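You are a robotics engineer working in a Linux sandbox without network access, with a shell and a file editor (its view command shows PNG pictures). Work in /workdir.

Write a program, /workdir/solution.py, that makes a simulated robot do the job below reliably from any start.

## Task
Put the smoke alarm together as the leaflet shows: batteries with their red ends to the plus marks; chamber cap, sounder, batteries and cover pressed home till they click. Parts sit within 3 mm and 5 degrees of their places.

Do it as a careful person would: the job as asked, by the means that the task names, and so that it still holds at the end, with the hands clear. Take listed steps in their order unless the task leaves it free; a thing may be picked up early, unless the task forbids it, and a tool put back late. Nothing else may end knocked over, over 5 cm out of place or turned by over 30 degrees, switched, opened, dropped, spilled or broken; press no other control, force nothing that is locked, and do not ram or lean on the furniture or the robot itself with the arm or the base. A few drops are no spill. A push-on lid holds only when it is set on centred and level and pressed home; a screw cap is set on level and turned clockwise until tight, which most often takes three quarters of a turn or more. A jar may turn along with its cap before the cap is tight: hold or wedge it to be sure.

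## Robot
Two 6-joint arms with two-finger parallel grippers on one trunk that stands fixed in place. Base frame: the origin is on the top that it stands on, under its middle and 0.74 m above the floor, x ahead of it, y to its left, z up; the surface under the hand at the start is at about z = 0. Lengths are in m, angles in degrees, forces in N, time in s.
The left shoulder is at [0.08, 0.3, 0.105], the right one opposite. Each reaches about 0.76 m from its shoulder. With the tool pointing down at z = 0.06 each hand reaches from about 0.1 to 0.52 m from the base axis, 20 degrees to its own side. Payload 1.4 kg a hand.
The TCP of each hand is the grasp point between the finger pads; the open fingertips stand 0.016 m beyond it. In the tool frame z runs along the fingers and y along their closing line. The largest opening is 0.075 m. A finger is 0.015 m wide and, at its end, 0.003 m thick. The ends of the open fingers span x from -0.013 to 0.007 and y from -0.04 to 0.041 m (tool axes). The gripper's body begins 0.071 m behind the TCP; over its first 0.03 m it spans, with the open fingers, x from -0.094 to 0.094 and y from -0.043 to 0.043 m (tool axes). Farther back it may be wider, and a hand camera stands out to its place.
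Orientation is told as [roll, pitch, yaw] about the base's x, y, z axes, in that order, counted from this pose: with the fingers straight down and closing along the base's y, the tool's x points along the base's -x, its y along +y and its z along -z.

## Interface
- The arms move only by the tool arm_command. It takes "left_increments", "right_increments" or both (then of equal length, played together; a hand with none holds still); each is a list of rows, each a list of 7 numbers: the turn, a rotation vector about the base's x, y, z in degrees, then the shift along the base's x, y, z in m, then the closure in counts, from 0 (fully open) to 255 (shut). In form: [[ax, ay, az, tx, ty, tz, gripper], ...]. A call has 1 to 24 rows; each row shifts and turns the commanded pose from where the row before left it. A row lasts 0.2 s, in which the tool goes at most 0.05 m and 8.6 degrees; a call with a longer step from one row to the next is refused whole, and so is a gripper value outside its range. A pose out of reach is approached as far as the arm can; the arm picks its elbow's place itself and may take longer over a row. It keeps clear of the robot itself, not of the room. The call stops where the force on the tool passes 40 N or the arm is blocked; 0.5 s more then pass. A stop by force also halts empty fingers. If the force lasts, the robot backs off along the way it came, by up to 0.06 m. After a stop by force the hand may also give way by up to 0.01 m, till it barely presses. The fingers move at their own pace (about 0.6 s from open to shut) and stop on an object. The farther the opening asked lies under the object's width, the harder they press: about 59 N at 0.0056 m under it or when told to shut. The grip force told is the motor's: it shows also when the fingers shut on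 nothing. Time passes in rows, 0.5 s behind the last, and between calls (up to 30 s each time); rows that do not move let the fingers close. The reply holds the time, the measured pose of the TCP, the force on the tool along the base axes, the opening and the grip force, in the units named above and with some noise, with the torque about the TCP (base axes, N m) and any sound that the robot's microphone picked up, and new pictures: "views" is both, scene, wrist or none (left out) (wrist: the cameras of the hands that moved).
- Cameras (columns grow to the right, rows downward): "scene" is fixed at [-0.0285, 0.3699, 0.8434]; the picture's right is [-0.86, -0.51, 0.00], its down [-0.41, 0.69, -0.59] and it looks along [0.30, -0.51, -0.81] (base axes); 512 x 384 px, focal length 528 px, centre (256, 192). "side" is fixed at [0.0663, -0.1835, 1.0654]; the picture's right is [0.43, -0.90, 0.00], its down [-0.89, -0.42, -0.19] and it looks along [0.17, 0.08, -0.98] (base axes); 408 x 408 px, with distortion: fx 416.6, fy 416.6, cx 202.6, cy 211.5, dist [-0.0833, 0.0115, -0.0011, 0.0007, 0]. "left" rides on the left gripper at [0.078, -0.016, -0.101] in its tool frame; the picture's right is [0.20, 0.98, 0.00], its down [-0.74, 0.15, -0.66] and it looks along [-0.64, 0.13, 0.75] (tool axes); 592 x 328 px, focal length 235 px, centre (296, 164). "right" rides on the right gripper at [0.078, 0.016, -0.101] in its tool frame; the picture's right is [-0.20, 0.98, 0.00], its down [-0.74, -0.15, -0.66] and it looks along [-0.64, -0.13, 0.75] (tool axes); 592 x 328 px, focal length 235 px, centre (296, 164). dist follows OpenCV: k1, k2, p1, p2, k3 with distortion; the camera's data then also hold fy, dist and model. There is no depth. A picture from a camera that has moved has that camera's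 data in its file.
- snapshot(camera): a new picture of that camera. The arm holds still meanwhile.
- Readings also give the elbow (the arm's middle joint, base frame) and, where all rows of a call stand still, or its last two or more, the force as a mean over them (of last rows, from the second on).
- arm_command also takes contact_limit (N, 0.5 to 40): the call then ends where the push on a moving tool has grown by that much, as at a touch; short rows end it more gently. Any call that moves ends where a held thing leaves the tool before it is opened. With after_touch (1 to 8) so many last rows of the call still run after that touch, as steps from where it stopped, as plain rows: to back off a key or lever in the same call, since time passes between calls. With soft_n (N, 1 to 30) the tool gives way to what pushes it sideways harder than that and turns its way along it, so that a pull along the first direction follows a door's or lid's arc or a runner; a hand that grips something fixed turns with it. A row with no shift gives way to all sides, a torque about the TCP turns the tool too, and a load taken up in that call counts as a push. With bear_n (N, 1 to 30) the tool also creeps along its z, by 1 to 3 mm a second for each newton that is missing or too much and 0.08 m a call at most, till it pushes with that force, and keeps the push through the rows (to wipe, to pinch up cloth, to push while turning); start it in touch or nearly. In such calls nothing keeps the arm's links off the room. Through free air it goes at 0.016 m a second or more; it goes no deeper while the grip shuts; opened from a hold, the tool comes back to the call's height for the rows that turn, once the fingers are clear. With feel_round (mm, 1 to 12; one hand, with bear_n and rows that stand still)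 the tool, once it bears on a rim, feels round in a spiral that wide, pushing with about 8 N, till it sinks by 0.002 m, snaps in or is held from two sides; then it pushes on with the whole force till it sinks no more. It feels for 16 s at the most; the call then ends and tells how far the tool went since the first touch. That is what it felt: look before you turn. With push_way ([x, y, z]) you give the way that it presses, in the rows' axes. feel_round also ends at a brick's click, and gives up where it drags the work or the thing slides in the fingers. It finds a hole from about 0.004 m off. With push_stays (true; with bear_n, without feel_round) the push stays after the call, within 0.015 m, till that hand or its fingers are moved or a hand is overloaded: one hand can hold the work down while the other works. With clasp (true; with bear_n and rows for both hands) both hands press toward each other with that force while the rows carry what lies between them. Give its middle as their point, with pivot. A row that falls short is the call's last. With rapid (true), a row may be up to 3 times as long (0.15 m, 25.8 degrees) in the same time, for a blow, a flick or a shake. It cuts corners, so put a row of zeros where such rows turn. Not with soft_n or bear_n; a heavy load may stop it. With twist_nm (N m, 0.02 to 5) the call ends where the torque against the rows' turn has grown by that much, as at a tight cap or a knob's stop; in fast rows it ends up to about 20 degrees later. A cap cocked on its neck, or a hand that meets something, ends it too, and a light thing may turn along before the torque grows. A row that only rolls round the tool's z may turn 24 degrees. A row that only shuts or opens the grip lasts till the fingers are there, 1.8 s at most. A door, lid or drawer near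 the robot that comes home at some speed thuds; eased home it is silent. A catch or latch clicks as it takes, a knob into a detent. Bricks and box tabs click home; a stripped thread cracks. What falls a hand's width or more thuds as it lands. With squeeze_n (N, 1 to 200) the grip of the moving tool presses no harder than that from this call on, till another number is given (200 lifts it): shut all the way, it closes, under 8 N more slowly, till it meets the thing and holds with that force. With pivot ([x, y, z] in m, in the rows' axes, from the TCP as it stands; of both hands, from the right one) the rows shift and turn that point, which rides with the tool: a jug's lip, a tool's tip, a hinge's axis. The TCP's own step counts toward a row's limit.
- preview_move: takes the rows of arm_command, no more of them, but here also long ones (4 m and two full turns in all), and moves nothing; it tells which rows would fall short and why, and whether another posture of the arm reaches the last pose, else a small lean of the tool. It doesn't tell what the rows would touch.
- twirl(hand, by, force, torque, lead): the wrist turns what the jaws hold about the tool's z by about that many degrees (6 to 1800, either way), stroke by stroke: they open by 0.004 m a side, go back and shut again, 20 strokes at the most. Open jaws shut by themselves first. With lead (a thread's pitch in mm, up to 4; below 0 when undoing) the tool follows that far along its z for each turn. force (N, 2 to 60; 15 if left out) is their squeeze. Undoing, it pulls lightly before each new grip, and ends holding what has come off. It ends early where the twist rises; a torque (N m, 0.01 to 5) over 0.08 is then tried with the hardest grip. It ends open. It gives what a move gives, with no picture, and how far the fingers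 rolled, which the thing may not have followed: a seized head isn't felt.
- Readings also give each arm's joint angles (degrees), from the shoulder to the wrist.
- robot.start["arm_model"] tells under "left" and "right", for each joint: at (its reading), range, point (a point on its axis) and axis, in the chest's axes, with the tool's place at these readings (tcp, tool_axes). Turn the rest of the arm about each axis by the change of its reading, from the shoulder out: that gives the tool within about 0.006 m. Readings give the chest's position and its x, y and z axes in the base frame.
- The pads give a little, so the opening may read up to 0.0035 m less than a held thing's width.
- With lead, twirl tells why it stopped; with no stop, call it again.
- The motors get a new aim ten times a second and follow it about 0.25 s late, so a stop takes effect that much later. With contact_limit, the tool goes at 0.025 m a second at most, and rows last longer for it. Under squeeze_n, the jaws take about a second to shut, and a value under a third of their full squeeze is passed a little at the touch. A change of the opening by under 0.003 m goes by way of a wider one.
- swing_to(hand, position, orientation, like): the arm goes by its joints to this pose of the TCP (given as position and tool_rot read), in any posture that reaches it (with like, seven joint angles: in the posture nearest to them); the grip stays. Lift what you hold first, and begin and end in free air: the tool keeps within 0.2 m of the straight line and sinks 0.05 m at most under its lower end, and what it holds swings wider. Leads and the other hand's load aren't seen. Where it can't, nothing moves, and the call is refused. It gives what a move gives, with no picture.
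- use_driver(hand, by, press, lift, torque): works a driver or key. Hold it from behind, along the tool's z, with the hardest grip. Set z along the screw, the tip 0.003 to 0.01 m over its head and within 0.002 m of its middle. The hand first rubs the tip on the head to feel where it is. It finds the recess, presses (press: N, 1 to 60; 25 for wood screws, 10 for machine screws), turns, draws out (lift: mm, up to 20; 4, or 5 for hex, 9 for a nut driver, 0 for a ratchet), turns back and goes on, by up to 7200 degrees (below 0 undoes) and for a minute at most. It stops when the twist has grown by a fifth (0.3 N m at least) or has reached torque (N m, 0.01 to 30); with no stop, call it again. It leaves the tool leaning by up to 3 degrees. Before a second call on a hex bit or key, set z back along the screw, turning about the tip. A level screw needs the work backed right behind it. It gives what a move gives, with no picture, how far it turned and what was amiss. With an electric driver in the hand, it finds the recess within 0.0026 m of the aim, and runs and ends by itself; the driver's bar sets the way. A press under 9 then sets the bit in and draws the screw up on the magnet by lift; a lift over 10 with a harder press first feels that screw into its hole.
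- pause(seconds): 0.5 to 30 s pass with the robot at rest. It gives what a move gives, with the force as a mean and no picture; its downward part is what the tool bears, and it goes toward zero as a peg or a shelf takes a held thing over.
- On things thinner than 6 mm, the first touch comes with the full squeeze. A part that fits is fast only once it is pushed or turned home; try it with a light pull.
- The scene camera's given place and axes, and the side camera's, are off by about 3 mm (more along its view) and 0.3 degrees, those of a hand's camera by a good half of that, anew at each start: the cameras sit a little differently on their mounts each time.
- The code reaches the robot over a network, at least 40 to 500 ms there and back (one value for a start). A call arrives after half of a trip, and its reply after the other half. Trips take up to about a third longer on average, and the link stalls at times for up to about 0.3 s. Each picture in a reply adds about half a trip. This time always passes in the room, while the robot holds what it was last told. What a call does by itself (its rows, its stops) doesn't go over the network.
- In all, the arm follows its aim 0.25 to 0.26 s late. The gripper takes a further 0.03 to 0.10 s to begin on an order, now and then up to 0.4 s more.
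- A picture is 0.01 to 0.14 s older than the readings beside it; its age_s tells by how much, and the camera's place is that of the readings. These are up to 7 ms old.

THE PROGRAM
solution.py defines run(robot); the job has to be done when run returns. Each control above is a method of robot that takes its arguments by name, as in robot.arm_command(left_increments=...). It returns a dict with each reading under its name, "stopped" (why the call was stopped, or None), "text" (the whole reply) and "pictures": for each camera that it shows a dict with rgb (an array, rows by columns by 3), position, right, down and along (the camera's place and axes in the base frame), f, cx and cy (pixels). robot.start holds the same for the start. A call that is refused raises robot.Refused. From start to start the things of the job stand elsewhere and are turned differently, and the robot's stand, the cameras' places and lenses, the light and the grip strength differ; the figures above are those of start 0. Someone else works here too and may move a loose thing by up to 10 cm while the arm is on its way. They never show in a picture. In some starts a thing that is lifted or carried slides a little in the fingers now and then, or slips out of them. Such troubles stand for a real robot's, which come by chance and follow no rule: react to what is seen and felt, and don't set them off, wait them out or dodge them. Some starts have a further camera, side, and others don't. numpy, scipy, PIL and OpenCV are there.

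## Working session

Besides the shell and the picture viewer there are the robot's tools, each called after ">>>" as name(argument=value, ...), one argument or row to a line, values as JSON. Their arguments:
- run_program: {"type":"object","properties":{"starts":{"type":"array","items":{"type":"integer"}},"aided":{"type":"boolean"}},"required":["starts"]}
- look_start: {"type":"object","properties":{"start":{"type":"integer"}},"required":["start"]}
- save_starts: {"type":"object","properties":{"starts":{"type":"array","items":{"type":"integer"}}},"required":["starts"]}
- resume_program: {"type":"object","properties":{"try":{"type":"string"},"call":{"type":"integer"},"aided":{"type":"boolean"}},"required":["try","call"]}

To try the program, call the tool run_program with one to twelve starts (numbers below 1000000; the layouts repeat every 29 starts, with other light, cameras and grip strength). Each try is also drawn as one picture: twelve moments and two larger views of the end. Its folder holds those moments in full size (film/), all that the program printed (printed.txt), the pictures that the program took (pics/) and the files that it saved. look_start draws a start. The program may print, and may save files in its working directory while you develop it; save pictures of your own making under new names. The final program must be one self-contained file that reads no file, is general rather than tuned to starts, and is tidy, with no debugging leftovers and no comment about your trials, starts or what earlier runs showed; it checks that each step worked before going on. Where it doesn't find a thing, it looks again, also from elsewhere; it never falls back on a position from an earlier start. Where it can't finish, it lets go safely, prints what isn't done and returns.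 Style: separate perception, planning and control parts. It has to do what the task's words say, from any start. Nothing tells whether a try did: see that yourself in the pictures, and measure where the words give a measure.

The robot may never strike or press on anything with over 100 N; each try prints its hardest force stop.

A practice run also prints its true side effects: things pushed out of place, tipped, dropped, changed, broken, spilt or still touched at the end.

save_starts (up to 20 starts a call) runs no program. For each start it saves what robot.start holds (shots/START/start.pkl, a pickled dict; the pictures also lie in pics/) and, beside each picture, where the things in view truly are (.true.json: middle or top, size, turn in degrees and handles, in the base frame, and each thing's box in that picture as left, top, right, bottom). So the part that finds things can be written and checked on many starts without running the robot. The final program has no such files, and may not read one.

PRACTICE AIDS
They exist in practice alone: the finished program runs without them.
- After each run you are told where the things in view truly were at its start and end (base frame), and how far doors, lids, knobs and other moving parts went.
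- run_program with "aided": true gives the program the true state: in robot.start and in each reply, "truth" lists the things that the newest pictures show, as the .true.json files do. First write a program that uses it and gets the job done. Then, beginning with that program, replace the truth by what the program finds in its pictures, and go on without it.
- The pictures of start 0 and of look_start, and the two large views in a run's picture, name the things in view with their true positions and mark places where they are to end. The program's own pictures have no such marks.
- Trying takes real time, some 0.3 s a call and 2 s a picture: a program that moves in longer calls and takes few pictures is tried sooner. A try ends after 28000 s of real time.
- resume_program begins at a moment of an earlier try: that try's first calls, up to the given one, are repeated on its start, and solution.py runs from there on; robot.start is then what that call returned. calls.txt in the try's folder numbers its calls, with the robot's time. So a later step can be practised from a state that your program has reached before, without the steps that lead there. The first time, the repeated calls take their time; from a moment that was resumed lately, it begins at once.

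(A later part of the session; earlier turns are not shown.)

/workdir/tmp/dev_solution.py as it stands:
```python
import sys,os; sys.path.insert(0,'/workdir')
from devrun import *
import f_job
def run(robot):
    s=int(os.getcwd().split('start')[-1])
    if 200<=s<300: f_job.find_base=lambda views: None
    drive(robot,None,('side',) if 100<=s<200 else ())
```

```bash
cd /workdir && cat build.py && cat summ.py && cat ed.py && sed -n 1,200p src/b_things.py
```

```text
"concatenates src into one file: python3 build.py [out]"
import sys,glob,re
out=[]
for f in sorted(glob.glob('/workdir/src/[a-f]_*.py')):
    lines=[l for l in open(f).read().split('\n') if 'BUILD-DROP' not in l and not l.strip().startswith('note(')]
    out.append('\n'.join(lines).strip('\n'))
text='\n\n\n'.join(out)+'\n'
compile(text,'solution','exec')
open(sys.argv[1] if len(sys.argv)>1 else '/workdir/solution.py','w').write(text)
print(len(text.split('\n')),'lines; longest',max(map(len,text.split('\n'))))
import sys,glob,re
for d in sorted(glob.glob('/workdir/runs/%s_start*'%sys.argv[1]),key=lambda d:int(d.split('start')[-1])):
    t=open(d+'/dev.txt').read();s=int(d.split('start')[-1])
    print(s,'L%d'%(s%29),'DONE' if '\nDONE' in t else 'FAIL','snaps',t.count('heard: snap'),'relays',t.count('RELAY'),re.findall(r'END calls (\d+)',t),[re.sub(r'Setback: (the )?','',l).strip()[:60] for l in t.split('\n') if 'Setback:' in l][:8],[l.strip()[:110] for l in t.split('\n') if l.startswith('   !') and 'snap' not in l][:4])
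def sub(path,a,b,count=1):
    path='/workdir/src/'+path
    s=open(path).read(); assert a in s,(path,a[:70]); open(path,'w').write(s.replace(a,b,count))
def span(path,a,b,new):
    path='/workdir/src/'+path
    s=open(path).read(); i=s.index(a); j=s.index(b,i) if b else len(s); open(path,'w').write(s[:i]+new+s[j:])
A,B,C,D,E,F='a_geometry.py b_things.py c_perception.py d_planning.py e_control.py f_job.py'.split()
from a_geometry import *  # BUILD-DROP


# =============================================================================
# What the things look like
# =============================================================================
# An outline is an array with one row for each sample of an edge: its point, the
# edge's direction, a direction across it, and weights on red, green and blue that
# grow that way (all zero where any change of colour will do).

ANY, LIGHTER, GREENER, REDDER, BLUER, WOODIER, BROWNER = (
    (0, 0, 0), (0, 1, 0), (-0.7, 1, -0.3), (1, -1, 0), (0, 0, 1), (0.7, 0.3, -1), (0.7, 0, -1))


def samples(points, along, across, change):
    return np.hstack(np.broadcast_arrays(points, along, across, change)).astype(float)


def line(start, end, across, count, change=ANY, spare=0.12):
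    start, way = np.array(start, float), np.subtract(end, start)
    points = start + way * np.linspace(spare, 1 - spare, count)[:, None]
    return samples(points, way / norm(way), across, change)


def rectangle(x, y, half_x, half_y, z, count, change=ANY, spare=0.12):
    """Its colour change is the one met going outward."""
    corners = [(x + a * half_x, y + b * half_y, z) for a, b in ((1, -1), (1, 1), (-1, 1), (-1, -1))]
    ways = ((1, 0, 0), (0, 1, 0), (-1, 0, 0), (0, -1, 0))
    return np.vstack([line(corners[k], corners[(k + 1) % 4], ways[k], count, change, spare)
                      for k in range(4)])


def circle(radius, z, count, change=ANY, x=0.0, y=0.0):
    """Its colour change is the one met going outward."""
    out = ring_points(1, 0, count)
    return samples(out * radius + (x, y, z), np.cross((0, 0, 1), out), out, change)


def facing(outline, eye):
    return ((eye - outline[:, :3]) * outline[:, 6:9]).sum(1) > 0


def near(outline, eye):
    return outline[facing(outline, eye)]


def far(outline, eye):
    return outline[~facing(outline, eye)]


def flanks(radius, zs, eye, count, change=ANY, x=0.0, y=0.0):
    """The two lines along which an upright cylinder stands out from what lies behind it."""
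    way = eye - (x, y, 0)
    spread = np.degrees(np.arccos(min(1, radius / norm(way[:2]))))
    outs = [turn(Z, heading(way) + k * spread)[:3, X] for k in (-1, 1)]
    return np.vstack([line(*[out * radius + (x, y, z) for z in zs], out, count, change) for out in outs])


def silhouette(radius, zs, eye, count, change=ANY, x=0.0, y=0.0):
    return np.vstack([near(circle(radius, zs[0], count, change, x, y), eye),
                      far(circle(radius, zs[1], count, change, x, y), eye),
                      flanks(radius, zs, eye, int((zs[1] - zs[0]) / 3), change, x, y)])


def moved(outline, T):
    R = T[:3, :3].T
    return np.hstack([apply(T, outline[:, :3]), outline[:, 3:6] @ R, outline[:, 6:9] @ R, outline[:, 9:]])


def less(change):
    return -np.array(change)


class Thing:
    """A rigid thing: its coloured solids and its outline as seen from an eye in its own frame."""

    def __init__(self, name, solids, outline=None, round=False):
        self.name, self.solids, self.outline, self.round = name, solids, outline, round
        self.corners = np.vstack([np.zeros(3)] + [solid.corners for solid in solids])
        self.height, self.radius = self.corners[:, Z].max(), norm(self.corners[:, :2], axis=1).max()


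def fingers_outline(eye):
    edges = []
    for k in (-1, 1):
        for start, end, across, count in (
                ((8.5, 1.4, 11.1), (8.5, 4.9, -8), (0, k, 0), 12), ((8.5, 5, -12), (8.4, 21, -50), (0, k, 0), 12),
                ((8.5, 0.6, 11.1), (8.5, 2.4, 11.1), (0, 0, 1), 4), ((-4.6, -1, 10), (-20.1, -0.7, -7), (-1, 0, 0), 8),
                ((-21.9, -0.4, -9), (-45.8, 1.2, -36), (-1, 0, 0), 8)):
            edges.append(line(*(np.array([start, end]) + (0, OPENING / 2, 0)) * (1, k, 1), across, count))
    return np.vstack(edges)


OPEN_FINGERS = Thing("fingers", [], fingers_outline)

# The base: origin on the table under the middle of the white dish, plus marks toward -y.
BOARD_HALF, BOARD_TOP, FLANGE, FLOOR, RIM, BAY_X = (87.2, 109.1), 18.3, 22.3, 27.7, 30.8, 44.0
PINS = ((-15, -12), (15, 46))
BOLTS = [(x, y) for x in (-73, 73) for y in (-94.9, 94.9)]


def base_outline(eye):
    rim = circle(66.8, RIM, 90, less(BLUER))
    steepness = ((rim[:, :3] - eye) * rim[:, 6:9]).sum(1) / (eye[Z] - RIM)
    edges = [far(rectangle(0, 0, *BOARD_HALF, BOARD_TOP, 36, less(WOODIER), 0.04), eye),
             near(rectangle(0, 0, *BOARD_HALF, 0.4, 16, less(WOODIER), 0.04), eye), rim[steepness > 0.45],
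             far(circle(71.4, FLANGE, 90, WOODIER), eye), near(circle(71.4, BOARD_TOP, 90, WOODIER), eye)]
    edges += [far(circle(5.1, 23.3, 6, WOODIER, x, y), eye) for x, y in BOLTS] * 3
    for x in (-BAY_X, BAY_X):
        strip = np.vstack([rectangle(x, -10, 5.8, 6, FLOOR, 5, LIGHTER), rectangle(x, 5, 5.8, 9, FLOOR, 7, LIGHTER)])
        plus = rectangle(np.copysign(38.27, x), -36.45, 5.3, 5.3, FLOOR, 5, LIGHTER)
        edges += [strip[strip[:, 6] != 0], plus, line((x - 6, -3.1, FLOOR), (x + 6, -3.1, FLOOR), (0, -1, 0), 5, REDDER)]
    return np.vstack(edges)


BASE = Thing("base", [block((-87.2, 87.2), (-109.1, 109.1), (0, BOARD_TOP), "wood"),
                      drum(69, (BOARD_TOP, FLOOR - 0.2), "white")]
             + [block((x - 10, x + 10), (y - 3, y + 3), (FLOOR, 40)) for x in (-BAY_X, BAY_X) for y in (-17.6, 17.6)]
             + [block((x - 6, x + 6), (y - 2, y + 2), (FLOOR, 45)) for x in (-BAY_X, BAY_X) for y in (-26.5, 26.5)]
             + [block((x - 6, x + 6), (-15, 15), (FLOOR - 1, FLOOR)) for x in (-BAY_X, BAY_X)]
             + [drum(2.4, (FLOOR, 40), x=x, y=y) for x, y in PINS], base_outline)


def tool_down(yaw, pitch=0):
    """The tool's orientation; a positive pitch swings the fingers away from the camera."""
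    return turn(Z, yaw) @ turn(Y, -np.asarray(pitch)) @ DOWN


# A fine grip will put a part in; a rough one only moves it to another place on the table,
# and an awkward one does so where no other will.
FINE, ROUGH, AWKWARD = range(3)


class Grip:
    """A way to hold a part: where the fingertips go, how wide it is there, and how the tool stands.

    Fingers that come with a skew or a roll swing the part round as they close.
    """

    def __init__(self, tips, width, yaw, pitch, roll, skew, rank, cost):
        self.tips, self.width, self.rank = np.array(tips, float), width, rank
        self.span = (width + 8 * abs(np.sin(np.radians(skew)))) / np.cos(np.radians(skew))
        askew = shift(*tips) @ turn(Z, yaw + skew) @ turn(X, roll)
        self.T = askew @ tool_down(0, pitch) @ shift(-3, 0, -FINGERTIP)
        self.swing = askew @ turn(Z, -yaw) @ shift(*-self.tips)
        self.cost = cost + 0.3 * min(abs(pitch), 30) + 0.1 * (abs(roll) + abs(skew)) + 2 * rank


def grips(tips, width, yaws=(0,), rank=FINE, rolls=(0,), skews=(0,), cost=0):
    return [Grip(tips, width, yaw, pitch, roll, skew, max(rank, abs(pitch) // 10 - 2), cost)
            for yaw in yaws for roll in rolls for skew in skews for pitch in range(-40, 41, 10)]


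class Part(Thing):
    """A part of the alarm, with its origin under its middle, and how it is handled.

    lead_in: how far over its seat it first meets something; catch: how far over its seat
    it may come to rest when it has found its way in.
    """

    def __init__(self, name, solids, outline, grips, lead_in, catch, clicks=False, round=True):
        super().__init__(name, solids, outline, round)
        self.grips, self.lead_in, self.catch, self.clicks = grips, lead_in, catch, clicks
        self.spins = turn(Z, np.arange(0, 360, 15 if round else 360))
        self.in_hand = self.in_place = self

    def on_any_ground(self):
        """The part as it looks against something other than the table."""
        return Thing(self.name, self.solids, lambda eye: self.outline(eye) * np.repeat((1, 0), (9, 3)))


CHAMBER_Y, POST_Y = -32.0, 32.0
CHIPS = ((-16, 14.45, 3.5), (-15, 1.45, 4.5), (14, 8.45, 5.5), (15, -4.55, 2.5))


def circuit_outline(eye):
    return np.vstack([far(rectangle(0, 0, 21, 53, 2, 22, less(GREENER), 0.05), eye),
                      near(rectangle(0, 0, 21, 53, 1.5, 22, less(GREENER), 0.05), eye),
                      *[circle(3.05, 2, 10, GREENER, x, y) for x, y in PINS],
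                      circle(12.3, 26, 36, LIGHTER, y=CHAMBER_Y), far(circle(15.5, 24, 30, y=CHAMBER_Y), eye),
                      near(circle(18.7, 2, 30, GREENER, y=CHAMBER_Y), eye),
                      far(rectangle(0, 0, 7.05, 7.05, 6.2, 4, GREENER), eye),
                      far(circle(4.9, 6.8, 16, less(REDDER), y=POST_Y), eye)]
                     + [rectangle(x, y, 2, half, 3.1, 2, GREENER, 0.3) for x, y, half in CHIPS])


CIRCUIT = Part("circuit board",
               [block((-21, 21), (-53, 53), (0, 2), "green"), drum(15.5, (2, 24), "dark", y=CHAMBER_Y),
                drum(13.5, (24, 26), "dark", y=CHAMBER_Y), drum(18.7, (2, 7), "dark", y=CHAMBER_Y),
                block((-7, 7), (-7, 7), (2, 6.2)), drum(3.5, (6, 17)), drum(4.9, (2, 7), y=POST_Y)],
               circuit_outline,
               grips((0, CHAMBER_Y, 12), 31, np.r_[-135:-44:15]) + grips((0, CHAMBER_Y, 12), 31, np.r_[45:136:15], cost=2)
               + grips((0, CHAMBER_Y, 18), 31, np.r_[-30:31:15, 150:211:15], ROUGH)
               + grips((0, 0, 3), 14, (90,), AWKWARD) + grips((0, POST_Y, 3), 10, np.r_[0:360:30], AWKWARD),
               lead_in=9, catch=4, round=False)


def screen_outline(eye):
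    return np.vstack([near(circle(18.95, 0, 50, BROWNER), eye), far(circle(18.9, 9.4, 50, BROWNER), eye),
                      circle(16, 9.7, 50, less(BROWNER))])
```

```bash
cd /workdir && cat src/e_control.py
```

```text
from d_planning import *  # BUILD-DROP
from notes import note  # BUILD-DROP


# =============================================================================
# Control
# =============================================================================

# How far each joint stops short of its aim, moving down and moving up.
LEADS = np.array([(-0.15, -0.62, -0.36, -0.33, -0.33, -0.36), (0.15, 0.48, 0.36, 0.33, 0.33, 0.3)])
# The joints' stiffness, in N mm for each degree.
STIFFNESS = np.radians([80, 80, 80, 10, 10, 10]) * 1000
# With the hand straight ahead the fingertips are closest to where they are read to be.
AHEAD = np.array([0, 20, 80, 80, 90, 0.0])


class Arm:
    """One arm: its calibration, and moves that make up for its joints' friction and softness."""

    def __init__(self, robot, name):
        self.robot, self.name, self.side = robot, name, SIDES[name]
        self.errors, self.stand, self.mount = np.zeros(11), np.eye(4), nominal_mount(self.side)
        self.sightings, self.calibrated, self.clicks = [], False, 0
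        self.closure = 0
        self.read(robot.start)
        self.hold(None, None)
        self.home, self.aim, self.strain = self.joints, self.joints, np.zeros(6)

    def read(self, reply):
        rotation = Rotation.from_euler("xyz", reply[self.name + "_tool_rot"], degrees=True).as_matrix()
        self.joints = inverse(self.side, pose(rotation, 1000 * np.array(reply[self.name + "_position"])) @ DOWN)
        self.opening = 1000 * reply[self.name + "_opening"]
        self.pictures = reply.get("pictures")
        self.force = np.array(reply[self.name + "_wrist_force"])  # BUILD-DROP
        self.clicks += any(text.startswith("heard") and ("snap" in text or "click" in text) for text in reply["text"].splitlines())

    @property
    def offsets(self):
        return self.errors[:6]

    def tool_at(self, joints):
        return self.stand @ forward(self.side, joints + self.offsets)

    @property
    def tool(self):
        return self.tool_at(self.joints)

    def solve(self, tool):
        return inverse(self.side, inv(self.stand) @ tool) - self.offsets

    def balls(self, joints, opening=None, load=None):
        centres, radii, links = body_balls(self.side, joints + self.offsets, self.opening if opening is None else opening,
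                                           self.load if load is None else load)
        return apply(self.stand, centres), radii, links

    def body_room(self, joints, opening=None, load=None):
        """How far the hand and its load are from the robot's own body."""
        load = self.load if load is None else load
        rooms = foot_room(apply(self.tool_at(joints), load[:, :3])) - load[:, 3]
        return np.minimum(guard_room(joints, self.opening if opening is None else opening), rooms.min(-1, initial=99))

    def solids(self):
        return placed(arm_solids(self.side, self.joints + self.offsets, self.opening), self.stand)

    def call(self, control, aims, **options):
        """Hands one of the robot's controls a row for each aim."""
        tools = forward(self.side, np.vstack([self.aim, aims]))
        rows = [[*map(float, step[3:]), *map(float, step[:3] / 1000), self.closure] for step in gap(tools[:-1], tools[1:])]
        try:
            return control(**{self.name + "_increments": rows}, **options)
        except self.robot.Refused as refusal:
            raise Setback("a move of the %s arm was refused: %s" % (self.name, refusal))

    def first_barred(self, path):
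        """The first posture on a path that the robot would not let the arm take, or None."""
        weights = np.abs(np.diff(path, axis=0)).max(1) / np.clip(guard_room(path[1:], self.opening), 10, 60)
        aims = path[1:][np.searchsorted(np.cumsum(weights), np.linspace(0, 0.9999 * weights.sum(), 25)[1:])]
        short = re.search(r"row (\d+):", self.call(self.robot.preview_move, aims)["text"])
        note("barred", short and (int(short[1]), aims[int(short[1]) - 1], guard_room(aims[int(short[1]) - 1], self.opening)))
        return short and aims[int(short[1]) - 1]

    def send(self, aims, **options):
        """Plays a row for each aim. Returns False if the arm was stopped on the way."""
        aims = np.clip(aims, JOINT_LOW + 0.2, JOINT_HIGH - 0.2)
        for first in range(0, len(aims), 24):
            batch = aims[first:first + 24]
            reply = self.call(self.robot.arm_command, batch, **options)
            self.read(reply)
            self.aim, stopped = batch[-1], reply["stopped"] or any("out of reach" in key for key in reply)
            if stopped:
                self.relax(reply)
            if self.emptied:
                raise Setback("the %s slipped out of the fingers" % self.item.thing.name)
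            if stopped:
                return False
        return True

    def relax(self, reply):
        """After a stop: aims the arm at where the reply shows it, so that it pushes no longer."""
        self.aim, self.strain = self.joints, np.zeros(6)
        position, orientation, like = (reply[self.name + reading] for reading in ("_position", "_tool_rot", "_joint angles"))
        with suppress(self.robot.Refused):
            self.read(self.robot.swing_to(hand=self.name, position=position, orientation=orientation, like=like))

    def spaced(self, waypoints, stride):
        """Aims along the waypoints, at most a stride apart at the tool and closer at both ends."""
        path = through(waypoints)
        tools = forward(self.side, path)
        steps = gap(tools[:-1], tools[1:])
        cost = np.maximum(norm(steps[:, :3], axis=1) / stride, norm(steps[:, 3:], axis=1) / 7.5)
        rows = np.r_[0, np.cumsum(cost)]
        marks = np.linspace(0, rows[-1], int(rows[-1]) + 2)[1:]
        if len(marks) > 1:
            marks = np.sort(np.r_[marks, marks[0] / 3, marks[-1] - marks[0] / 3])
        return np.transpose([np.interp(marks, rows, joint) for joint in path.T])

    def follow(self, legs):
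        """Moves along legs of joint waypoints, slowing down at the end of each."""
        if legs:
            legs = [np.array(leg) for leg in legs]
            legs[-1][-1] += np.where(legs[-1][-1] > legs[-1][-2], LEADS[1], LEADS[0])
            legs[0][0], self.strain = self.aim, np.zeros(6)
            if not self.send(np.vstack([self.spaced(leg, 30) for leg in legs])):
                raise Setback("the %s arm was stopped on its way" % self.name)

    def shortfall(self, tool):
        """The joint motion that takes the tool to a pose, leaving alone what is near enough."""
        way = self.solve(tool) - self.joints
        if not np.isfinite(way).all():
            raise Setback("out of the %s arm's reach" % self.name)
        way[3:] *= np.abs(way[3:]) > 0.3
        slopes = jacobian(self.side, self.joints + self.offsets)[:3, :3]
        way[:3] += np.linalg.solve(slopes, gap(self.tool_at(self.joints + way), tool)[:3])
        way[:3] *= np.abs(way[:3]) * norm(slopes, axis=0) > 0.25
        return way

    def step(self, tool, force=0, stride=10, **options):
        """One straight move toward a pose, pressing down with the force if the hand is held up.

        Each joint is aimed past its goal by what it lags and by what the force bends it.
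        """
        way, here = self.shortfall(tool), self.tool
        lag = np.clip(self.aim - self.strain - self.joints, 2 * LEADS[0] - 0.3, 2 * LEADS[1] + 0.3) * (not force)
        line_step = gap(here, self.tool_at(self.joints + way))
        count = int(max(norm(line_step[:3]) / stride, norm(line_step[3:]) / 5)) + 1
        stations = self.solve(nudged(here, line_step * np.linspace(0, 1, count + 1)[:, None]))
        if not np.isfinite(stations).all():
            raise Setback("out of the %s arm's reach" % self.name)
        ways = np.where(way != 0, np.diff(stations, axis=0), 0)
        self.strain = -force * np.degrees(jacobian(self.side, self.joints + self.offsets)[Z]) / STIFFNESS
        aims = self.strain + stations[1:] + np.where(
            ways > 0, np.maximum(LEADS[1], lag), np.where(ways < 0, np.minimum(LEADS[0], lag), lag))
        if not self.send(np.vstack([self.spaced([self.aim, aims[0]], 8), aims[1:], aims[-1]]), **options):
            raise Setback("the %s hand met something" % self.name)

    def settle(self, tool, tolerance=0.5, tries=6):
        for _ in range(tries):
            miss = gap(self.tool, tool)
            if max(norm(miss[:2]), abs(miss[2]) / 2, norm(miss[3:]) / 1.5) < tolerance:
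                break
            self.step(tool)

    def grip(self, opening, **options):
        closure = int(np.clip(255 * (1 - opening / OPENING), 0, 255))
        if closure != self.closure:
            self.closure = closure
            self.send([self.aim] * 3, **options)

    def hold(self, item, T):
        """Notes that the hand holds an item, at T in the tool's frame."""
        self.item, self.held, self.load = item, T, load_balls(item.thing, T) if item else NO_LOAD
        self.width = self.opening

    @property
    def emptied(self):
        return self.item is not None and self.opening < self.width - 4

    def rest(self):
        """Stands still for a moment and takes new readings."""
        self.read(self.robot.pause(seconds=0.8))

    def look(self):
        for _ in range(4):
            before = self.joints
            if not self.send([self.aim], views="wrist"):
                raise Setback("the %s arm was stopped while it looked" % self.name)
            if np.abs(self.joints - before).max() < 0.4:
                break
        return View(self.pictures[self.name], self.tool @ self.mount, placed(hand_solids(self.opening), self.tool))

    def anchor(self, camera):
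        """Shifts the arm's model so that the camera is where it has been seen to be."""
        self.stand = camera @ inv(self.tool @ self.mount) @ self.stand

    def calibrate_mount(self, views):
        """Finds the camera's place on the hand from pictures of the open fingers."""
        views = [View(view.picture, self.mount) for view in views]
        fingers, share = fit(views, OPEN_FINGERS, np.eye(4), (2, 2, 2, 0.1, 0.1, 0.1), (9, 6, 4, 2.5, 2))
        if share > 0.5:
            self.mount = inv(fingers) @ self.mount

    def calibrate_joints(self, base, doubt):
        """Fits joint offsets, and a shift and tilt of the whole arm, to all sightings of the base.

        Returns the pose of the base, which may lie off the given one by about the doubt.
        """
        joints, seen = (np.array(column) for column in zip(*self.sightings))
        spreads = np.outer(norm(seen[:, :3, 3], axis=1) / 200, (0.6, 0.6, 0.6, 0.2, 0.2, 0.2))
        foot = shift(*shoulder(self.side))

        def misses(unknowns):
            self.errors = unknowns[:11]
            self.stand = nudged(foot, np.r_[self.errors[6:], 0]) @ inv(foot)
            return np.r_[(gap(self.tool_at(joints) @ self.mount @ seen, base @ standing(*unknowns[11:])) / spreads).ravel(),
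                         gap(self.tool_at(AHEAD), forward(self.side, AHEAD))[:2] / 3,
                         unknowns / (1, 2, 2, 4, 4, 4, 20, 20, 10, 0.8, 0.8, doubt, doubt, doubt / 5)]

        unknowns = least_squares(misses, np.r_[self.errors, 0, 0, 0], loss="soft_l1").x
        misses(unknowns)
        return base @ standing(*unknowns[11:])
```

```bash
cd /workdir && cat src/f_job.py
```

```text
from e_control import *  # BUILD-DROP
from notes import note  # BUILD-DROP


# =============================================================================
# The job
# =============================================================================

# Where a part is tried until it goes in: off its seat along and across the camera's line of sight.
PROBES = ((0, 0), (0, 0), (1.5, 0), (-1.5, 0), (0, 1.5), (0, -1.5), (3, 0), (-3, 0))
ATTEMPTS = 24


class Job:
    def __init__(self, robot):
        self.robot, self.bench = robot, Bench([Arm(robot, name) for name in SIDES])
        self.main = self.working = self.plan = None
        self.corrections = {name: np.eye(4) for name in robot.start["pictures"] if name not in SIDES}

    # ---- getting about

    def travel(self, arm, goal, onward=()):
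        """Takes an arm to the goal by the first route that the robot allows, along with the postures that are to follow."""
        barred = []
        for legs in plan_routes(self.bench, arm, goal, 14 if arm.sightings else 22, barred):
            barred.append(arm.first_barred(through(np.vstack([arm.aim, *legs, goal, *onward]))))
            if barred[-1] is None:
                return arm.follow(legs)
            if len(barred) > 30 or np.abs(through([goal, goal, *onward]) - barred[-1]).max(1).min() < 1:
                break
        raise Blocked("there is no free way for the %s arm" % arm.name)

    def draw_in(self, arm):
        """Pulls a hand straight back toward its shoulder, through room that the arm already takes up."""
        reach = turn(Z, arm.side * arm.joints[0]) @ shift(150, 0, 150) @ tool_down(0, 0)
        arm.follow([[arm.joints, np.r_[arm.solve(shift(*shoulder(arm.side)[:2]) @ reach)[:5], arm.joints[5]]]])
        arm.home = arm.joints

    def park(self, arm):
        """Folds an arm up where it is in the least way."""
        bearing, radius = (axis.ravel() for axis in np.meshgrid(np.arange(-45, 46, 15), (170, 200, 230)))
        tools = shift(*shoulder(arm.side)[:2]) @ turn(Z, arm.side * bearing) @ shift(radius - 44, 0, 130) @ DOWN
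        joints = arm.solve(tools)
        merit = np.minimum(self.bench.clearance(arm, joints), 30) - 0.1 * np.abs(bearing + 15) - 0.02 * radius
        self.travel(arm, joints[np.argmax(np.where(joint_room(joints) > 3, merit, -999))])
        arm.home = arm.joints

    def hand_over(self, arm):
        """Makes room for an arm by parking the other, and calibrates it before its first use."""
        if self.working not in (None, arm):
            self.park(self.working)
        self.working = arm
        if not arm.calibrated:
            self.bench.take_stock(self.calibrate(arm))

    # ---- looking

    def fixed_views(self, pictures=None):
        """A view from each fixed camera: of the given pictures, or of new ones."""
        blockers = ROBOT_FEET + [solid for arm in self.bench.arms for solid in arm.solids()]
        views = [View((pictures or self.robot.snapshot(camera=name)["pictures"])[name]) for name in self.corrections]
        return [View(view.picture, correction @ view.T, blockers) for view, correction in zip(views, self.corrections.values())]

    def wrist_view(self, arm):
        others = [solid for other in self.bench.arms if other is not arm for solid in other.solids()]
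        return arm.look().behind(arm.solids()[:1] + others)

    def base_guesses(self, told):
        """Rough poses of the base: those that the fixed cameras told, then those found by turning the hand cameras about."""
        yield from (base for base in told if base is not None)
        for spin in (0, -15, -30, -75, -100, 30, 75):
            for arm in self.bench.arms:
                before = arm.joints
                arm.follow([[before, np.r_[before[:5], spin]]])
                base = glimpse_base(self.wrist_view(arm))
                arm.follow([[arm.joints, before]])
                if base is not None:
                    yield base

    def calibrate(self, arm):
        """Looks at the base from several sides to learn where the hand and its camera truly are.

        The main arm thereby also tells where the base is. Returns the views.
        """
        bench, views, visited = self.bench, [], []
        doubt = 15 if arm is self.main else 0.01
        arm.grip(OPENING)
        while len(arm.sightings) < 4 or not views:
            target = apply(bench.base, (0, 0, FLOOR))
            options = viewpoints(bench, arm, target, (190, 230, 280, 350, 450), 15 if arm.sightings else 30)
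            if len(views) > 8 or not len(options):
                raise Setback("the %s camera cannot make out the base" % arm.name)
            self.travel(arm, next_viewpoint(arm, options, target, visited))
            views.append(self.wrist_view(arm))
            visited.append(arm.joints)
            camera = sight(views[-1], bench.assembly(), bench.base, 8 if arm.sightings else 25)
            if camera is not None:
                arm.sightings.append((arm.joints, inv(camera) @ bench.base))
                bench.base = arm.calibrate_joints(bench.base, doubt)
        arm.calibrate_mount(views)
        bench.base, arm.calibrated = arm.calibrate_joints(bench.base, doubt), True
        note("calibrated", arm.name, arm.errors, bench.base[:2, 3], heading(bench.base[:3, X]))
        return [view.seen_from(arm.tool_at(joints) @ arm.mount) for view, joints in zip(views, visited)]

    def seek(self, item):
        """Looks for an item with all cameras, from ever new places, until it shows."""
        bench, spots = self.bench, table_spots(self.bench)
        weights = np.ones(len(spots))
        if item.misses:
            weights += 30 * np.exp(-(norm(spots[:, :2] - item.misses[-1][:2, 3], axis=1) / 130) ** 2)
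        arms = sorted(bench.arms, key=lambda arm: arm is not self.working)
        bench.take_stock(self.fixed_views())
        for arm in [arms[0]] * 4 + [arms[1]] * 3:
            if item.T is None:
                self.hand_over(arm)
            if item.T is None:
                arm.grip(OPENING)
                self.travel(arm, lookout(bench, arm, spots, weights))
                bench.take_stock([self.wrist_view(arm)] + self.fixed_views())
                weights = weights * np.where(in_sight(bench, arm, arm.joints, spots), 0.05, 1)
                note("stock", "seek")
        if item.T is None:
            raise Setback("the %s cannot be found" % item.thing.name)

    def close_look(self, item, view, doubt):
        """Corrects the pose of a loose part from a view at close range."""
        T, share = locate(view.behind(self.bench.solids(item)), item.thing, item.T, doubt)
        note("look", item, view, T, share)
        if share < 0.45:
            item.lose(item.T)
            self.bench.take_stock([view])
            raise Surprise("the %s is not where it was" % item.thing.name)
        item.T, item.doubt = T, 3

    def check_hold(self, arm, view):
        """Measures how the part sits in the fingers."""
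        T, share = locate_held(View(view.picture, arm.mount, hand_solids(arm.opening)), arm.item.thing, arm.held)
        note("hold", arm, view, T, share)
        if share > 0.65:
            arm.hold(arm.item, T)

    def take_bearings(self, arm):
        """Ties the arm's model to the base as the camera sees it, and checks on what the hand holds."""
        view = arm.look()
        if arm.item:
            self.check_hold(arm, view)
            view = view.behind(placed(arm.item.thing.solids, arm.tool @ arm.held))
        camera = sight(view, self.bench.assembly(), self.bench.base, 3)
        note("bearings", arm, view, camera)
        if camera is None:
            return view
        arm.anchor(camera)
        return view.seen_from(camera)

    # ---- handling parts

    def pick(self, plan):
        arm, item, part, grip = plan.arm, plan.item, plan.item.thing, plan.grip
        item.T = plan.start
        arm.grip(plan.opening)
        descent = leaning(arm, shift(z=np.linspace(CRUISE + 4 - grip.tips[Z], -1, 5)) @ item.T @ grip.T)
        self.travel(arm, descent[0], descent[1:])
        view = self.wrist_view(arm)
        item.doubt += 5
        self.bench.take_stock([view])
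        note("stock", "hover")
        if distance(item.T, plan.start) > 30 or norm(gap(item.T, plan.start)[3:]) > 30:
            raise Surprise("the %s lies otherwise than thought" % part.name)
        self.close_look(item, view, 10)
        if not still_possible(self.bench, plan):
            raise Surprise("there is no room for the hand at the %s" % part.name)
        arm.settle(arm.tool_at(leaning(arm, shift(z=part.height + 6 - grip.tips[Z]) @ item.T @ grip.T)), 3, 3)
        self.close_look(item, arm.look(), 3)
        arm.step(shift(z=2) @ item.T @ grip.T)
        self.close_look(item, arm.look(), 1.5)
        arm.settle(item.T @ grip.T, 0.7)
        arm.grip(0)
        if abs(arm.opening + 1.6 - grip.width) > 2.5:
            raise Setback("the hand missed the %s" % part.name)
        plan.start, item.T = item.T @ grip.swing, None
        held = inv(arm.tool) @ plan.start
        arm.hold(item, shift(y=-apply(held, grip.tips)[Y]) @ held)
        arm.step(arm.tool_at(leaning(arm, shift(*drifts(self.bench, arm)[0] + (0, 0, 18)) @ arm.tool)))
        self.check_hold(arm, arm.look())
        if plan.final and apply(inv(arm.held), (3, 0, FINGERTIP))[Z] < -2:
            raise Surprise("the %s sits too deep in the fingers" % part.name)

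    def release(self, plan):
        arm, item = plan.arm, plan.item
        item.T, item.trust, item.doubt = arm.tool @ arm.held, 0.9, 6
        arm.hold(None, None)
        arm.grip(min(plan.grip.width + 7, OPENING))
        arm.step(arm.tool_at(leaning(arm, shift(z=item.thing.height + 12 - plan.grip.tips[Z]) @ arm.tool)))

    def height(self, arm, goal):
        return (inv(goal) @ arm.tool @ arm.held)[Z, 3]

    def lower(self, arm, goal, last):
        """Lowers the held part over a goal until it rests on something or is down to the last height."""
        stalls = 0
        while stalls < 2 and self.height(arm, goal) > last:
            before = self.height(arm, goal)
            arm.step(shift(z=before - 2.5) @ goal @ inv(arm.held), force=2 * stalls)
            stalls = stalls + 1 if before - self.height(arm, goal) < 0.7 else 0
            note("lower", arm, goal)

    def press(self, arm, seat):
        """Presses ever harder until there has been a click, and then once more; or until the part gives way."""
        for force in range(6, 27, 4):
            clicked = arm.clicks
            arm.step(shift(z=self.height(arm, seat) - 1) @ seat @ inv(arm.held), force=force)
            note("press %d" % force, arm, seat)
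            if clicked or self.height(arm, seat) < -5:
                break
        arm.step(arm.tool, force=1)

    def set_down(self, plan, goal):
        arm = plan.arm
        self.travel(arm, leaning(arm, shift(z=14) @ goal @ inv(arm.held)))
        self.check_hold(arm, arm.look())
        self.lower(arm, goal, -12)
        self.release(plan)
        plan.item.T = upright(goal)

    def put_aside(self, plan):
        """Puts a held part down where there is room for it or, with no way there, on what is under it."""
        arm = plan.arm
        for goal in resting_places(self.bench, plan)[:4]:
            with suppress(Blocked):
                return self.set_down(plan, goal)
        self.lower(arm, shift(z=-(arm.tool @ arm.held)[Z, 3]) @ arm.tool @ arm.held, -12)
        self.release(plan)

    def insert(self, plan):
        arm, item, part, seat = plan.arm, plan.item, plan.item.thing, plan.goal
        hovers = leaning(arm, shift(z=np.arange(part.lead_in + 12, 95, 4)) @ seat @ inv(arm.held))
        self.travel(arm, hovers[np.argmax(self.bench.clearance(arm, hovers) > 7)])
        self.take_bearings(arm)
        arm.clicks = 0
        for aside in PROBES:
            goal = shift(*apply(turn(Z, heading(arm.tool[:3, X])), (*aside, 0))) @ seat
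            arm.step(shift(z=part.lead_in + 4) @ goal @ inv(arm.held))
            self.take_bearings(arm)
            arm.settle(shift(z=part.lead_in + 2) @ goal @ inv(arm.held), 0.4, 3)
            self.lower(arm, goal, -6 if part.clicks else 2)
            self.take_bearings(arm)
            if part.clicks and (arm.clicks or self.height(arm, seat) < part.catch):
                self.press(arm, seat)
                self.take_bearings(arm)
            note("seated", arm, seat)
            if arm.clicks if part.clicks else self.height(arm, seat) < part.catch:
                break
        else:
            raise Setback("the %s does not go in" % part.name)
        self.release(plan)
        self.confirm(arm, item, seat)

    def confirm(self, arm, item, seat):
        """Counts a part as fitted if the camera shows it in its place, or if it has clicked and does not show out of place."""
        part = item.thing
        for rise in (0, 25):
            if rise:
                arm.step(arm.tool_at(leaning(arm, shift(z=rise) @ arm.tool)))
            item.T, item.fitted = seat, True
            view = self.take_bearings(arm)
            T, share = locate_seated(view, part, seat)
            note("look", item, view, T, share)
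            if share > 0.42 and distance(T, seat) < 5 and norm(gap(T, seat)[3:]) < 4:
                item.T = T if part is CIRCUIT else seat
                return
        if share > 0.42 or not part.clicks:
            item.fitted = False
            self.close_look(item, view, 8)
            raise Setback("the %s does not sit in its place" % part.name)

    def recover(self):
        """After a setback: puts down a part that is held, and opens a hand that holds nothing."""
        plan = self.plan
        if plan is None:
            return
        arm = plan.arm
        arm.rest()
        if arm.emptied:
            plan.item.lose(arm.tool @ arm.held)
            arm.hold(None, None)
        if arm.item:
            self.put_aside(plan)
        if arm.closure == 255:
            arm.grip(plan.opening)
        self.plan = None

    # ---- the steps

    def verify_base(self, guesses, views):
        """Calibrates the arm that is nearer to the base, going on to the next guess while none has been borne out."""
        bench = self.bench
        if not (self.main and self.main.sightings):
            base = next(guesses, None)
            if base is None:
                raise Setback("the base of the alarm cannot be seen")
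            bench.base, bench.leaflet = base, find_leaflet(views, base)
            for arm in bench.arms:
                arm.home = arm.joints
            self.main = self.working = min(bench.arms, key=lambda arm: norm(shoulder(arm.side) - base[:3, 3]))
        return self.calibrate(self.main)

    def prepare(self):
        """Draws the arms in, finds the base and the other things, and calibrates one arm."""
        bench, earlier = self.bench, self.fixed_views(self.robot.start["pictures"])
        for arm in bench.arms:
            self.draw_in(arm)
        views = self.fixed_views()
        told = [find_base(pair) for pair in zip(earlier, views)]
        guesses = self.base_guesses(told)
        close_views = self.persist(lambda: self.verify_base(guesses, views), 6, "the base could not be made out")
        for name, base in zip(self.corrections, told):
            if base is not None and distance(base, bench.base) < 30:
                self.corrections[name] = shift(*(bench.base - base)[:3, 3])
        bench.take_stock([View(view.picture, correction @ view.T, view.blockers)
                          for view, correction in zip(views, self.corrections.values())] + close_views)
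        note("stock", "first")

    def advance(self, part, seat):
        """Takes a part to its seat or nearer to it. Returns whether it has been fitted."""
        self.recover()
        item = min((item for item in self.bench.items if item.thing is part and not item.fitted),
                   key=lambda item: np.inf if item.T is None else distance(item.T, seat))
        if item.T is None:
            self.seek(item)
        plan = plan_next(self.bench, self.main, item, seat)
        if plan is None:
            item.lose(item.T)
            raise Setback("the %s seems to be out of reach" % part.name)
        if not plan.arm.calibrated:
            self.hand_over(plan.arm)
            return False
        self.hand_over(plan.arm)
        self.plan = plan
        note("plan", plan)
        try:
            self.pick(plan)
            if plan.final:
                self.insert(plan)
            else:
                self.set_down(plan, plan.goal)
        except Setback as setback:
            if not isinstance(setback, Surprise):
                item.failures.append(plan.arm.solve((plan.goal if plan.arm.item else plan.start) @ plan.grip.T))
            raise
        self.plan = None
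        return item.fitted

    def persist(self, action, attempts, complaint):
        """Repeats an action, whatever goes wrong in it, until it gives a result."""
        for _ in range(attempts):
            try:
                result = action()
                if result:
                    return result
            except Exception as trouble:
                print("Setback: %s." % trouble)
                note("Setback:", trouble, "" if isinstance(trouble, Setback) else __import__("traceback").format_exc())
        raise Setback(complaint)

    def install(self, part, host, place):
        count, seat = len(self.bench.fitted()), self.bench.seat(host, place)
        self.persist(lambda: len(self.bench.fitted()) > count or self.advance(part, seat),
                     ATTEMPTS, "the %s could not be fitted" % part.name)

    def withdraw(self):
        """Lets go of whatever is held and takes the hand clear."""
        self.recover()
        if self.working:
            self.park(self.working)
        return True

    def finish(self):
        try:
            self.persist(self.withdraw, 4, "the hand could not be taken clear")
        except Setback as setback:
            print("Stopped: %s." % setback)
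            for arm in self.bench.arms:
                arm.grip(min(arm.opening + 10, OPENING))


def run(robot):
    job = Job(robot)
    try:
        job.prepare()
        for step in STEPS:
            job.install(*step)
        print("The smoke alarm is assembled.")
    except Setback as setback:
        left = [part.name for part, _, _ in STEPS[len(job.bench.fitted()):]]
        print("Stopped: %s. Not fitted: %s." % (setback, ", ".join(left)))
    finally:
        job.finish()
```

```bash
cd /workdir && sed -n 200,400p src/b_things.py; cat src/notes.py; ls tmp/*.py; ls *.py; diff <(tail -80 tmp/dev_solution.py) /dev/null | head -100
```

```text
                      circle(16, 9.7, 50, less(BROWNER))])


SCREEN = Part("insect screen", [drum(18.9, (0, 9), "dark"), drum(18.9, (9, 9.5), "glint"), drum(15.5, (9, 9.6))],
              screen_outline, grips((0, 0, 2), 38), lead_in=19, catch=6)

CAP = Part("chamber cap", [drum(18.8, (0, 10.7), "dark"), drum(17.5, (10, 12), "dark")],
           lambda eye: silhouette(18.9, (0, 10.75), eye, 60, (1.4, 0.6, -2)),
           grips((0, 0, 3.5), 38), lead_in=10, catch=5, clicks=True)


def screen_rim(eye):
    rim = circle(16, 9.7, 70, LIGHTER)
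    return rim[rim[:, 6:8] @ eye[:2] > 0.3 * norm(eye[:2])]


SCREEN.in_hand, SCREEN.in_place = SCREEN.on_any_ground(), Thing(SCREEN.name, [], screen_rim)
CAP.in_hand = CAP.in_place = CAP.on_any_ground()

SOUNDER = Part("sounder", [drum(15, (0, 15), "cream"), drum(14, (15, 16), "cream"), drum(3.9, (15, 16.1))],
               lambda eye: np.vstack([silhouette(15.05, (0, 14.95), eye, 50), circle(3.87, 16.15, 20, BLUER)]),
               grips((0, 0, 4), 30), lead_in=6, catch=3.5, clicks=True)

PLUNGER = Part("plunger", [drum(8, (0, 41), "red"), drum(6.3, (41, 43), "red")],
               lambda eye: silhouette(8, (0, 41), eye, 30, less(REDDER)), grips((0, 0, 22), 16), lead_in=11, catch=5)

# A battery lies along its y, with the red end toward -y.
CELL_AXES = shift(z=7.3) @ turn(X, 90)


def battery_outline(eye):
    eye = apply(inv(CELL_AXES), eye)
    ends = [(11.8, (1, 0, -1), near), (23.75, less(REDDER), near), (-23.75, (-1, 0, 1), near if eye[Z] > -24 else far)]
    edges = [flanks(7.3, (-23, 11), eye, 14, less(BLUER)), flanks(7.3, (12, 23), eye, 4, less(REDDER))]
    for z, change, seen in ends + [(23.75, (1, 0, -1), far)] * int(eye[Z] > 24):
        edges.append(seen(circle(7.3, z, 24, change), eye))
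        edges[-1][:, 6:9] = (0, 0, 1)
    return moved(np.vstack(edges), CELL_AXES)


BATTERY = Part("battery", placed([drum(7.3, (-23.75, 11.8), "blue"), drum(7.3, (11.8, 23.75), "red")], CELL_AXES),
               battery_outline,
               grips((0, 0, 2.5), 14.5, (-90, 90)) + grips((0, -1, 3), 50, (0, 180), ROUGH)
               + [grip for y in (-14, 14) for grip in grips((0, y, 2.5), 14.5, (-90, 90), ROUGH)
                  + grips((0, y, 4), 14.5, (-90, 90), AWKWARD, (-10, 0, 10), (-32, -16, 0, 16, 32))],
               lead_in=15, catch=9, clicks=True, round=False)


def cover_outline(eye):
    top = circle(71, 37.8, 100, less(BLUER))
    return np.vstack([top if norm(eye[:2]) < 90 else far(top, eye),
                      far(circle(26.9, 52.2, 50, less(LIGHTER)), eye), near(circle(9.05, 54, 24, LIGHTER), eye)])


COVER = Part("cover", [drum(71, (0, 30)), drum(71, (30, 37.8), "white"), drum(69, (37, 40), "white"),
                       drum(26.9, (40, 52), "white"), drum(25, (52, 53.9), "white"), drum(9, (53, 54))],
             cover_outline, grips((0, 0, 42), 54), lead_in=12, catch=6.5, clicks=True)

# The steps of the leaflet: each part, and its seat on the base or on the circuit board.
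STEPS = ((CIRCUIT, BASE, (0, 0, 30.7)), (SCREEN, CIRCUIT, (0, CHAMBER_Y, 7)), (CAP, CIRCUIT, (0, CHAMBER_Y, 16.5)),
         (SOUNDER, CIRCUIT, (0, POST_Y, 2)), (PLUNGER, CIRCUIT, (0, 0, 6.2)),
         (BATTERY, BASE, (BAY_X, 1, 29.8)), (BATTERY, BASE, (-BAY_X, 1, 29.8)), (COVER, BASE, (0, 0, FLANGE)))

# The leaflet leans on an easel that faces its -x. The sheet's own x runs up its slope.
SHEET = shift(-96.4, 0, 5.4) @ turn(Y, -60)


def leaflet_outline(eye):
    return moved(np.vstack([line((0, -210.4, 0), (0, 210.4, 0), (1, 0, 0), 40, LIGHTER, 0.02)]
                           + [line((0, y, 0), (297, y, 0), (0, -y / 210, 0), 24, LIGHTER, 0.02) for y in (-210.4, 210.4)]), SHEET)


LEAFLET = Thing("leaflet", [Solid([(x, y, z) for y in (-210, 210) for x, z in ((-96, 0), (-96, 5), (54, 265), (97, 0))])],
                leaflet_outline)

# Fields on the sheet: from and to along x, from and to along y, and whether they are light or dark.
PRINT = ((2, 9, -205, 205, 1), (12, 85, 162, 205, 1), (12, 75, -52, 40, 1), (12, 85, -205, -150, 1), (275, 292, -205, -15, 1),
         (14, 76, -141, -60, -1), (18, 72, 60, 140, -1), (200, 248, 110, 185, -1), (186, 228, -198, -4, -1),
         (98, 138, 4, 196, -1), (-8, -30, -205, -70, -1), (-8, -30, -70, 70, -1), (-8, -30, 70, 205, -1))

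BATTERY_REST = Thing("battery rest", [block((-34, 34), (-35, 35), (0, 6), "dark"), block((-25, 25), (-28, 28), (6, 11), "dark")])

# The loose things in the order in which they are looked for: their main colour, the size
# and the height of its patch, and the least rating that counts as a find.
HALLMARKS = {COVER: ("white", 65, 38, 0.42), BATTERY: ("blue", 12, 10, 0.36), CIRCUIT: ("green", 30, 2, 0.36),
             BATTERY_REST: ("dark", 38, 6, 0.48), SOUNDER: ("cream", 15, 11, 0.38), PLUNGER: ("red", 12, 25, 0.5),
             SCREEN: ("glint", 26, 9, 0.475), CAP: ("dark", 19, 9, 0.44)}

# The surroundings in the frame of the base, and the robot's fixed parts in its own.
ANY_EASEL = Solid([(x, y, z) for y in (-370, 370) for x, z in ((105, 0), (220, 267), (425, 267), (425, 0))])
WALLS = [block((425, 900), (-2000, 2000), (0, 2000)), block((-2000, 2000), (610, 900), (0, 2000))]
ROBOT_FEET = [drum(60, (0, 70)), Solid(np.vstack([ring_points(42, 60, 8), ring_points(52, 600, 8, x=-220)]))] + [
    solid for y in (-300, 300) for solid in (drum(44, (0, 110), x=60, y=y), block((24, 96), (y - 100, y + 100), (0, 2)))]
"dev only: lines with note( are dropped by build.py"
HOOK=[None]
def note(*a):
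    if HOOK[0]: HOOK[0](*a)
tmp/built.py
tmp/built_v1.py
tmp/built_v2.py
tmp/built_v3.py
tmp/dev_solution.py
tmp/drv_steps.py
armlib.py
ba0.py
ba1.py
ba2.py
blend.py
build.py
cal0.py
cal1.py
cal2.py
cal3.py
det0.py
det1.py
det2.py
devrun.py
dv.py
e1.py
ed.py
fing.py
kin0.py
lint.py
lv.py
p0.py
p1.py
p2.py
p3.py
p4.py
p5.py
pb.py
q1.py
q10.py
q2.py
q3.py
q4.py
q5.py
q6.py
q7.py
q8.py
q9.py
r1.py
r10.py
r11.py
r12.py
r12b.py
r12c.py
r13.py
r14.py
r2.py
r3.py
r4.py
r5.py
r6.py
r7.py
r8.py
r9.py
solution.py
summ.py
t8.py
t9.py
tools.py
v.py
vis0.py
1,7d0
< import sys,os; sys.path.insert(0,'/workdir')
< from devrun import *
< import f_job
< def run(robot):
<     s=int(os.getcwd().split('start')[-1])
<     if 200<=s<300: f_job.find_base=lambda views: None
<     drive(robot,None,('side',) if 100<=s<200 else ())
```

```bash
cd /workdir && ls runs/037_start343; grep -n -i "batter" runs/037_start343/dev.txt | cut -c1-220 | head -80
```

```text
calls.txt
dev.txt
film
film.png
log.pkl
pics
printed.txt
solution.py
state_167.pkl
state_17.pkl
state_202.pkl
state_232.pkl
state_289.pkl
state_331.pkl
state_52.pkl
state_87.pkl
2:17 stock first board:0/-2(t0.8,d7) screen:5(t0.7,d10) cap:2(t0.5,d10) sounder:0(t0.8,d6) plunger:5(t0.6,d7) battery:2/-2(t0.8,d5) battery:0/-2(t0.3,d5) cover:None rest:0(t0.8,d14) leaflet:0
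6:21 stock hover board:0/0(t0.8,d4) screen:2(t0.7,d6) cap:6(t0.8,d7) sounder:0(t0.8,d6) plunger:1(t0.6,d4) battery:2/-2(t0.8,d5) battery:0/-2(t0.3,d5) cover:None rest:0(t0.8,d14) leaflet:0
27:56 stock hover screen:3(t0.7,d4) cap:6(t0.8,d7) sounder:0(t0.5,d6) plunger:1(t0.6,d4) battery:2/-2(t0.8,d5) battery:0/-2(t0.3,d5) cover:None rest:0(t0.8,d14) leaflet:4
52:106 stock hover cap:2(t0.9,d4) sounder:4(t0.6,d6) plunger:1(t0.6,d4) battery:1/-1(t0.8,d5) battery:2/0(t0.8,d5) cover:None rest:7(t0.5,d8) leaflet:1
65:133 stock hover cap:4(t0.9,d4) sounder:4(t0.3,d6) plunger:1(t0.6,d4) battery:1/-1(t0.8,d5) battery:2/0(t0.8,d5) cover:None rest:7(t0.5,d8) leaflet:1
94:171 stock hover sounder:1(t0.7,d4) plunger:1(t0.6,d4) battery:0/-1(t0.8,d5) battery:2/0(t0.8,d5) cover:None rest:7(t0.5,d8) leaflet:2
121:206 stock hover plunger:6(t0.8,d4) battery:0/-1(t0.8,d5) battery:2/0(t0.8,d5) cover:1128(t0.5,d22) rest:7(t0.5,d8) leaflet:4
139:===== battery
140:232 t=404 cpu=56 PLAN right battery RELAY from [118. -73.  -0.] to [  35. -210.   -0.] merit 21.4 open 38 tips [0.  0.  2.5] cost 3.0
141:236 stock hover battery:2/0(t0.8,d4) battery:2/0(t0.8,d5) cover:1128(t0.5,d22) rest:7(t0.5,d8) leaflet:6
142:236 look battery [-1.69 -0.71  2.31 -0.03  0.03  0.93] 0.96 
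143:238 look battery [-0.2   0.11 -0.44 -0.01  0.01 -0.03] 0.95 
144:240 look battery [-1.01  1.74  0.23 -0.04  0.04  0.4 ] 0.97 
152:255 t=443 cpu=59 PLAN right battery final from [  86. -147.   -0.] to [44.  1. 30.] merit 10.7 open 38 tips [0.  0.  2.5] cost 3.0
153:259 stock hover battery:5/0(t0.9,d4) battery:2/0(t0.8,d4) cover:1128(t0.5,d22) rest:7(t0.5,d8) leaflet:6
154:259 look battery [-0.11  0.53  1.49 -0.01 -0.02 -0.65] 0.96 
155:261 look battery [-0.47 -0.61  1.12  0.04  0.08  0.06] 0.89 
156:263 look battery [-0.35 -0.25  0.74  0.04  0.1  -0.05] 0.94 
178:289 look battery [-0.17 -0.98  0.61 -0.22 -0.01 -0.88] 0.68 true [44.4 -0.5 39. ] yaw -91.0 tilt 4
180:===== battery
181:289 t=499 cpu=64 PLAN right battery final from [  32. -212.   -0.] to [-44.   1.  30.] merit 15.8 open 38 tips [0.  0.  2.5] cost 0.0
182:293 stock hover battery:3/0(t0.9,d4) cover:1128(t0.5,d22) rest:2(t0.8,d4) leaflet:6
183:293 look battery [ 0.23  2.24  3.65 -0.49  0.    0.21] 0.89 
184:296 look battery [-0.49  0.5  -0.07 -0.39  0.    0.06] 0.87 
185:298 look battery [-0.04 -0.7  -0.76 -0.28  0.    0.09] 0.93 
208:330 look battery [ 0.15  0.1   1.34  0.05  0.   -0.41] 0.71 true [-43.6  -0.2  37. ] yaw -90.0 tilt 5
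209:TRUE board[ 0. -1. 43.] y-90 t0 z[30. 56.]; screen[  0. -33.  42.] y165 t0 z[37. 47.]; plunger[ 0. -1. 58.] y45 t0 z[36. 79.]; cap[  0. -33.  53.] y-162 t0 z[47. 59.]; sounder[ 1. 31. 40.] y61 t0 z[32. 48.]; battery[
241:TRUE board[ 1. -1. 43.] y-90 t0 z[30. 56.]; screen[  1. -33.  42.] y164 t0 z[37. 47.]; plunger[ 1. -1. 58.] y44 t0 z[36. 79.]; cap[  1. -33.  53.] y-162 t0 z[47. 59.]; sounder[ 2. 31. 40.] y61 t0 z[32. 48.]; battery[
```

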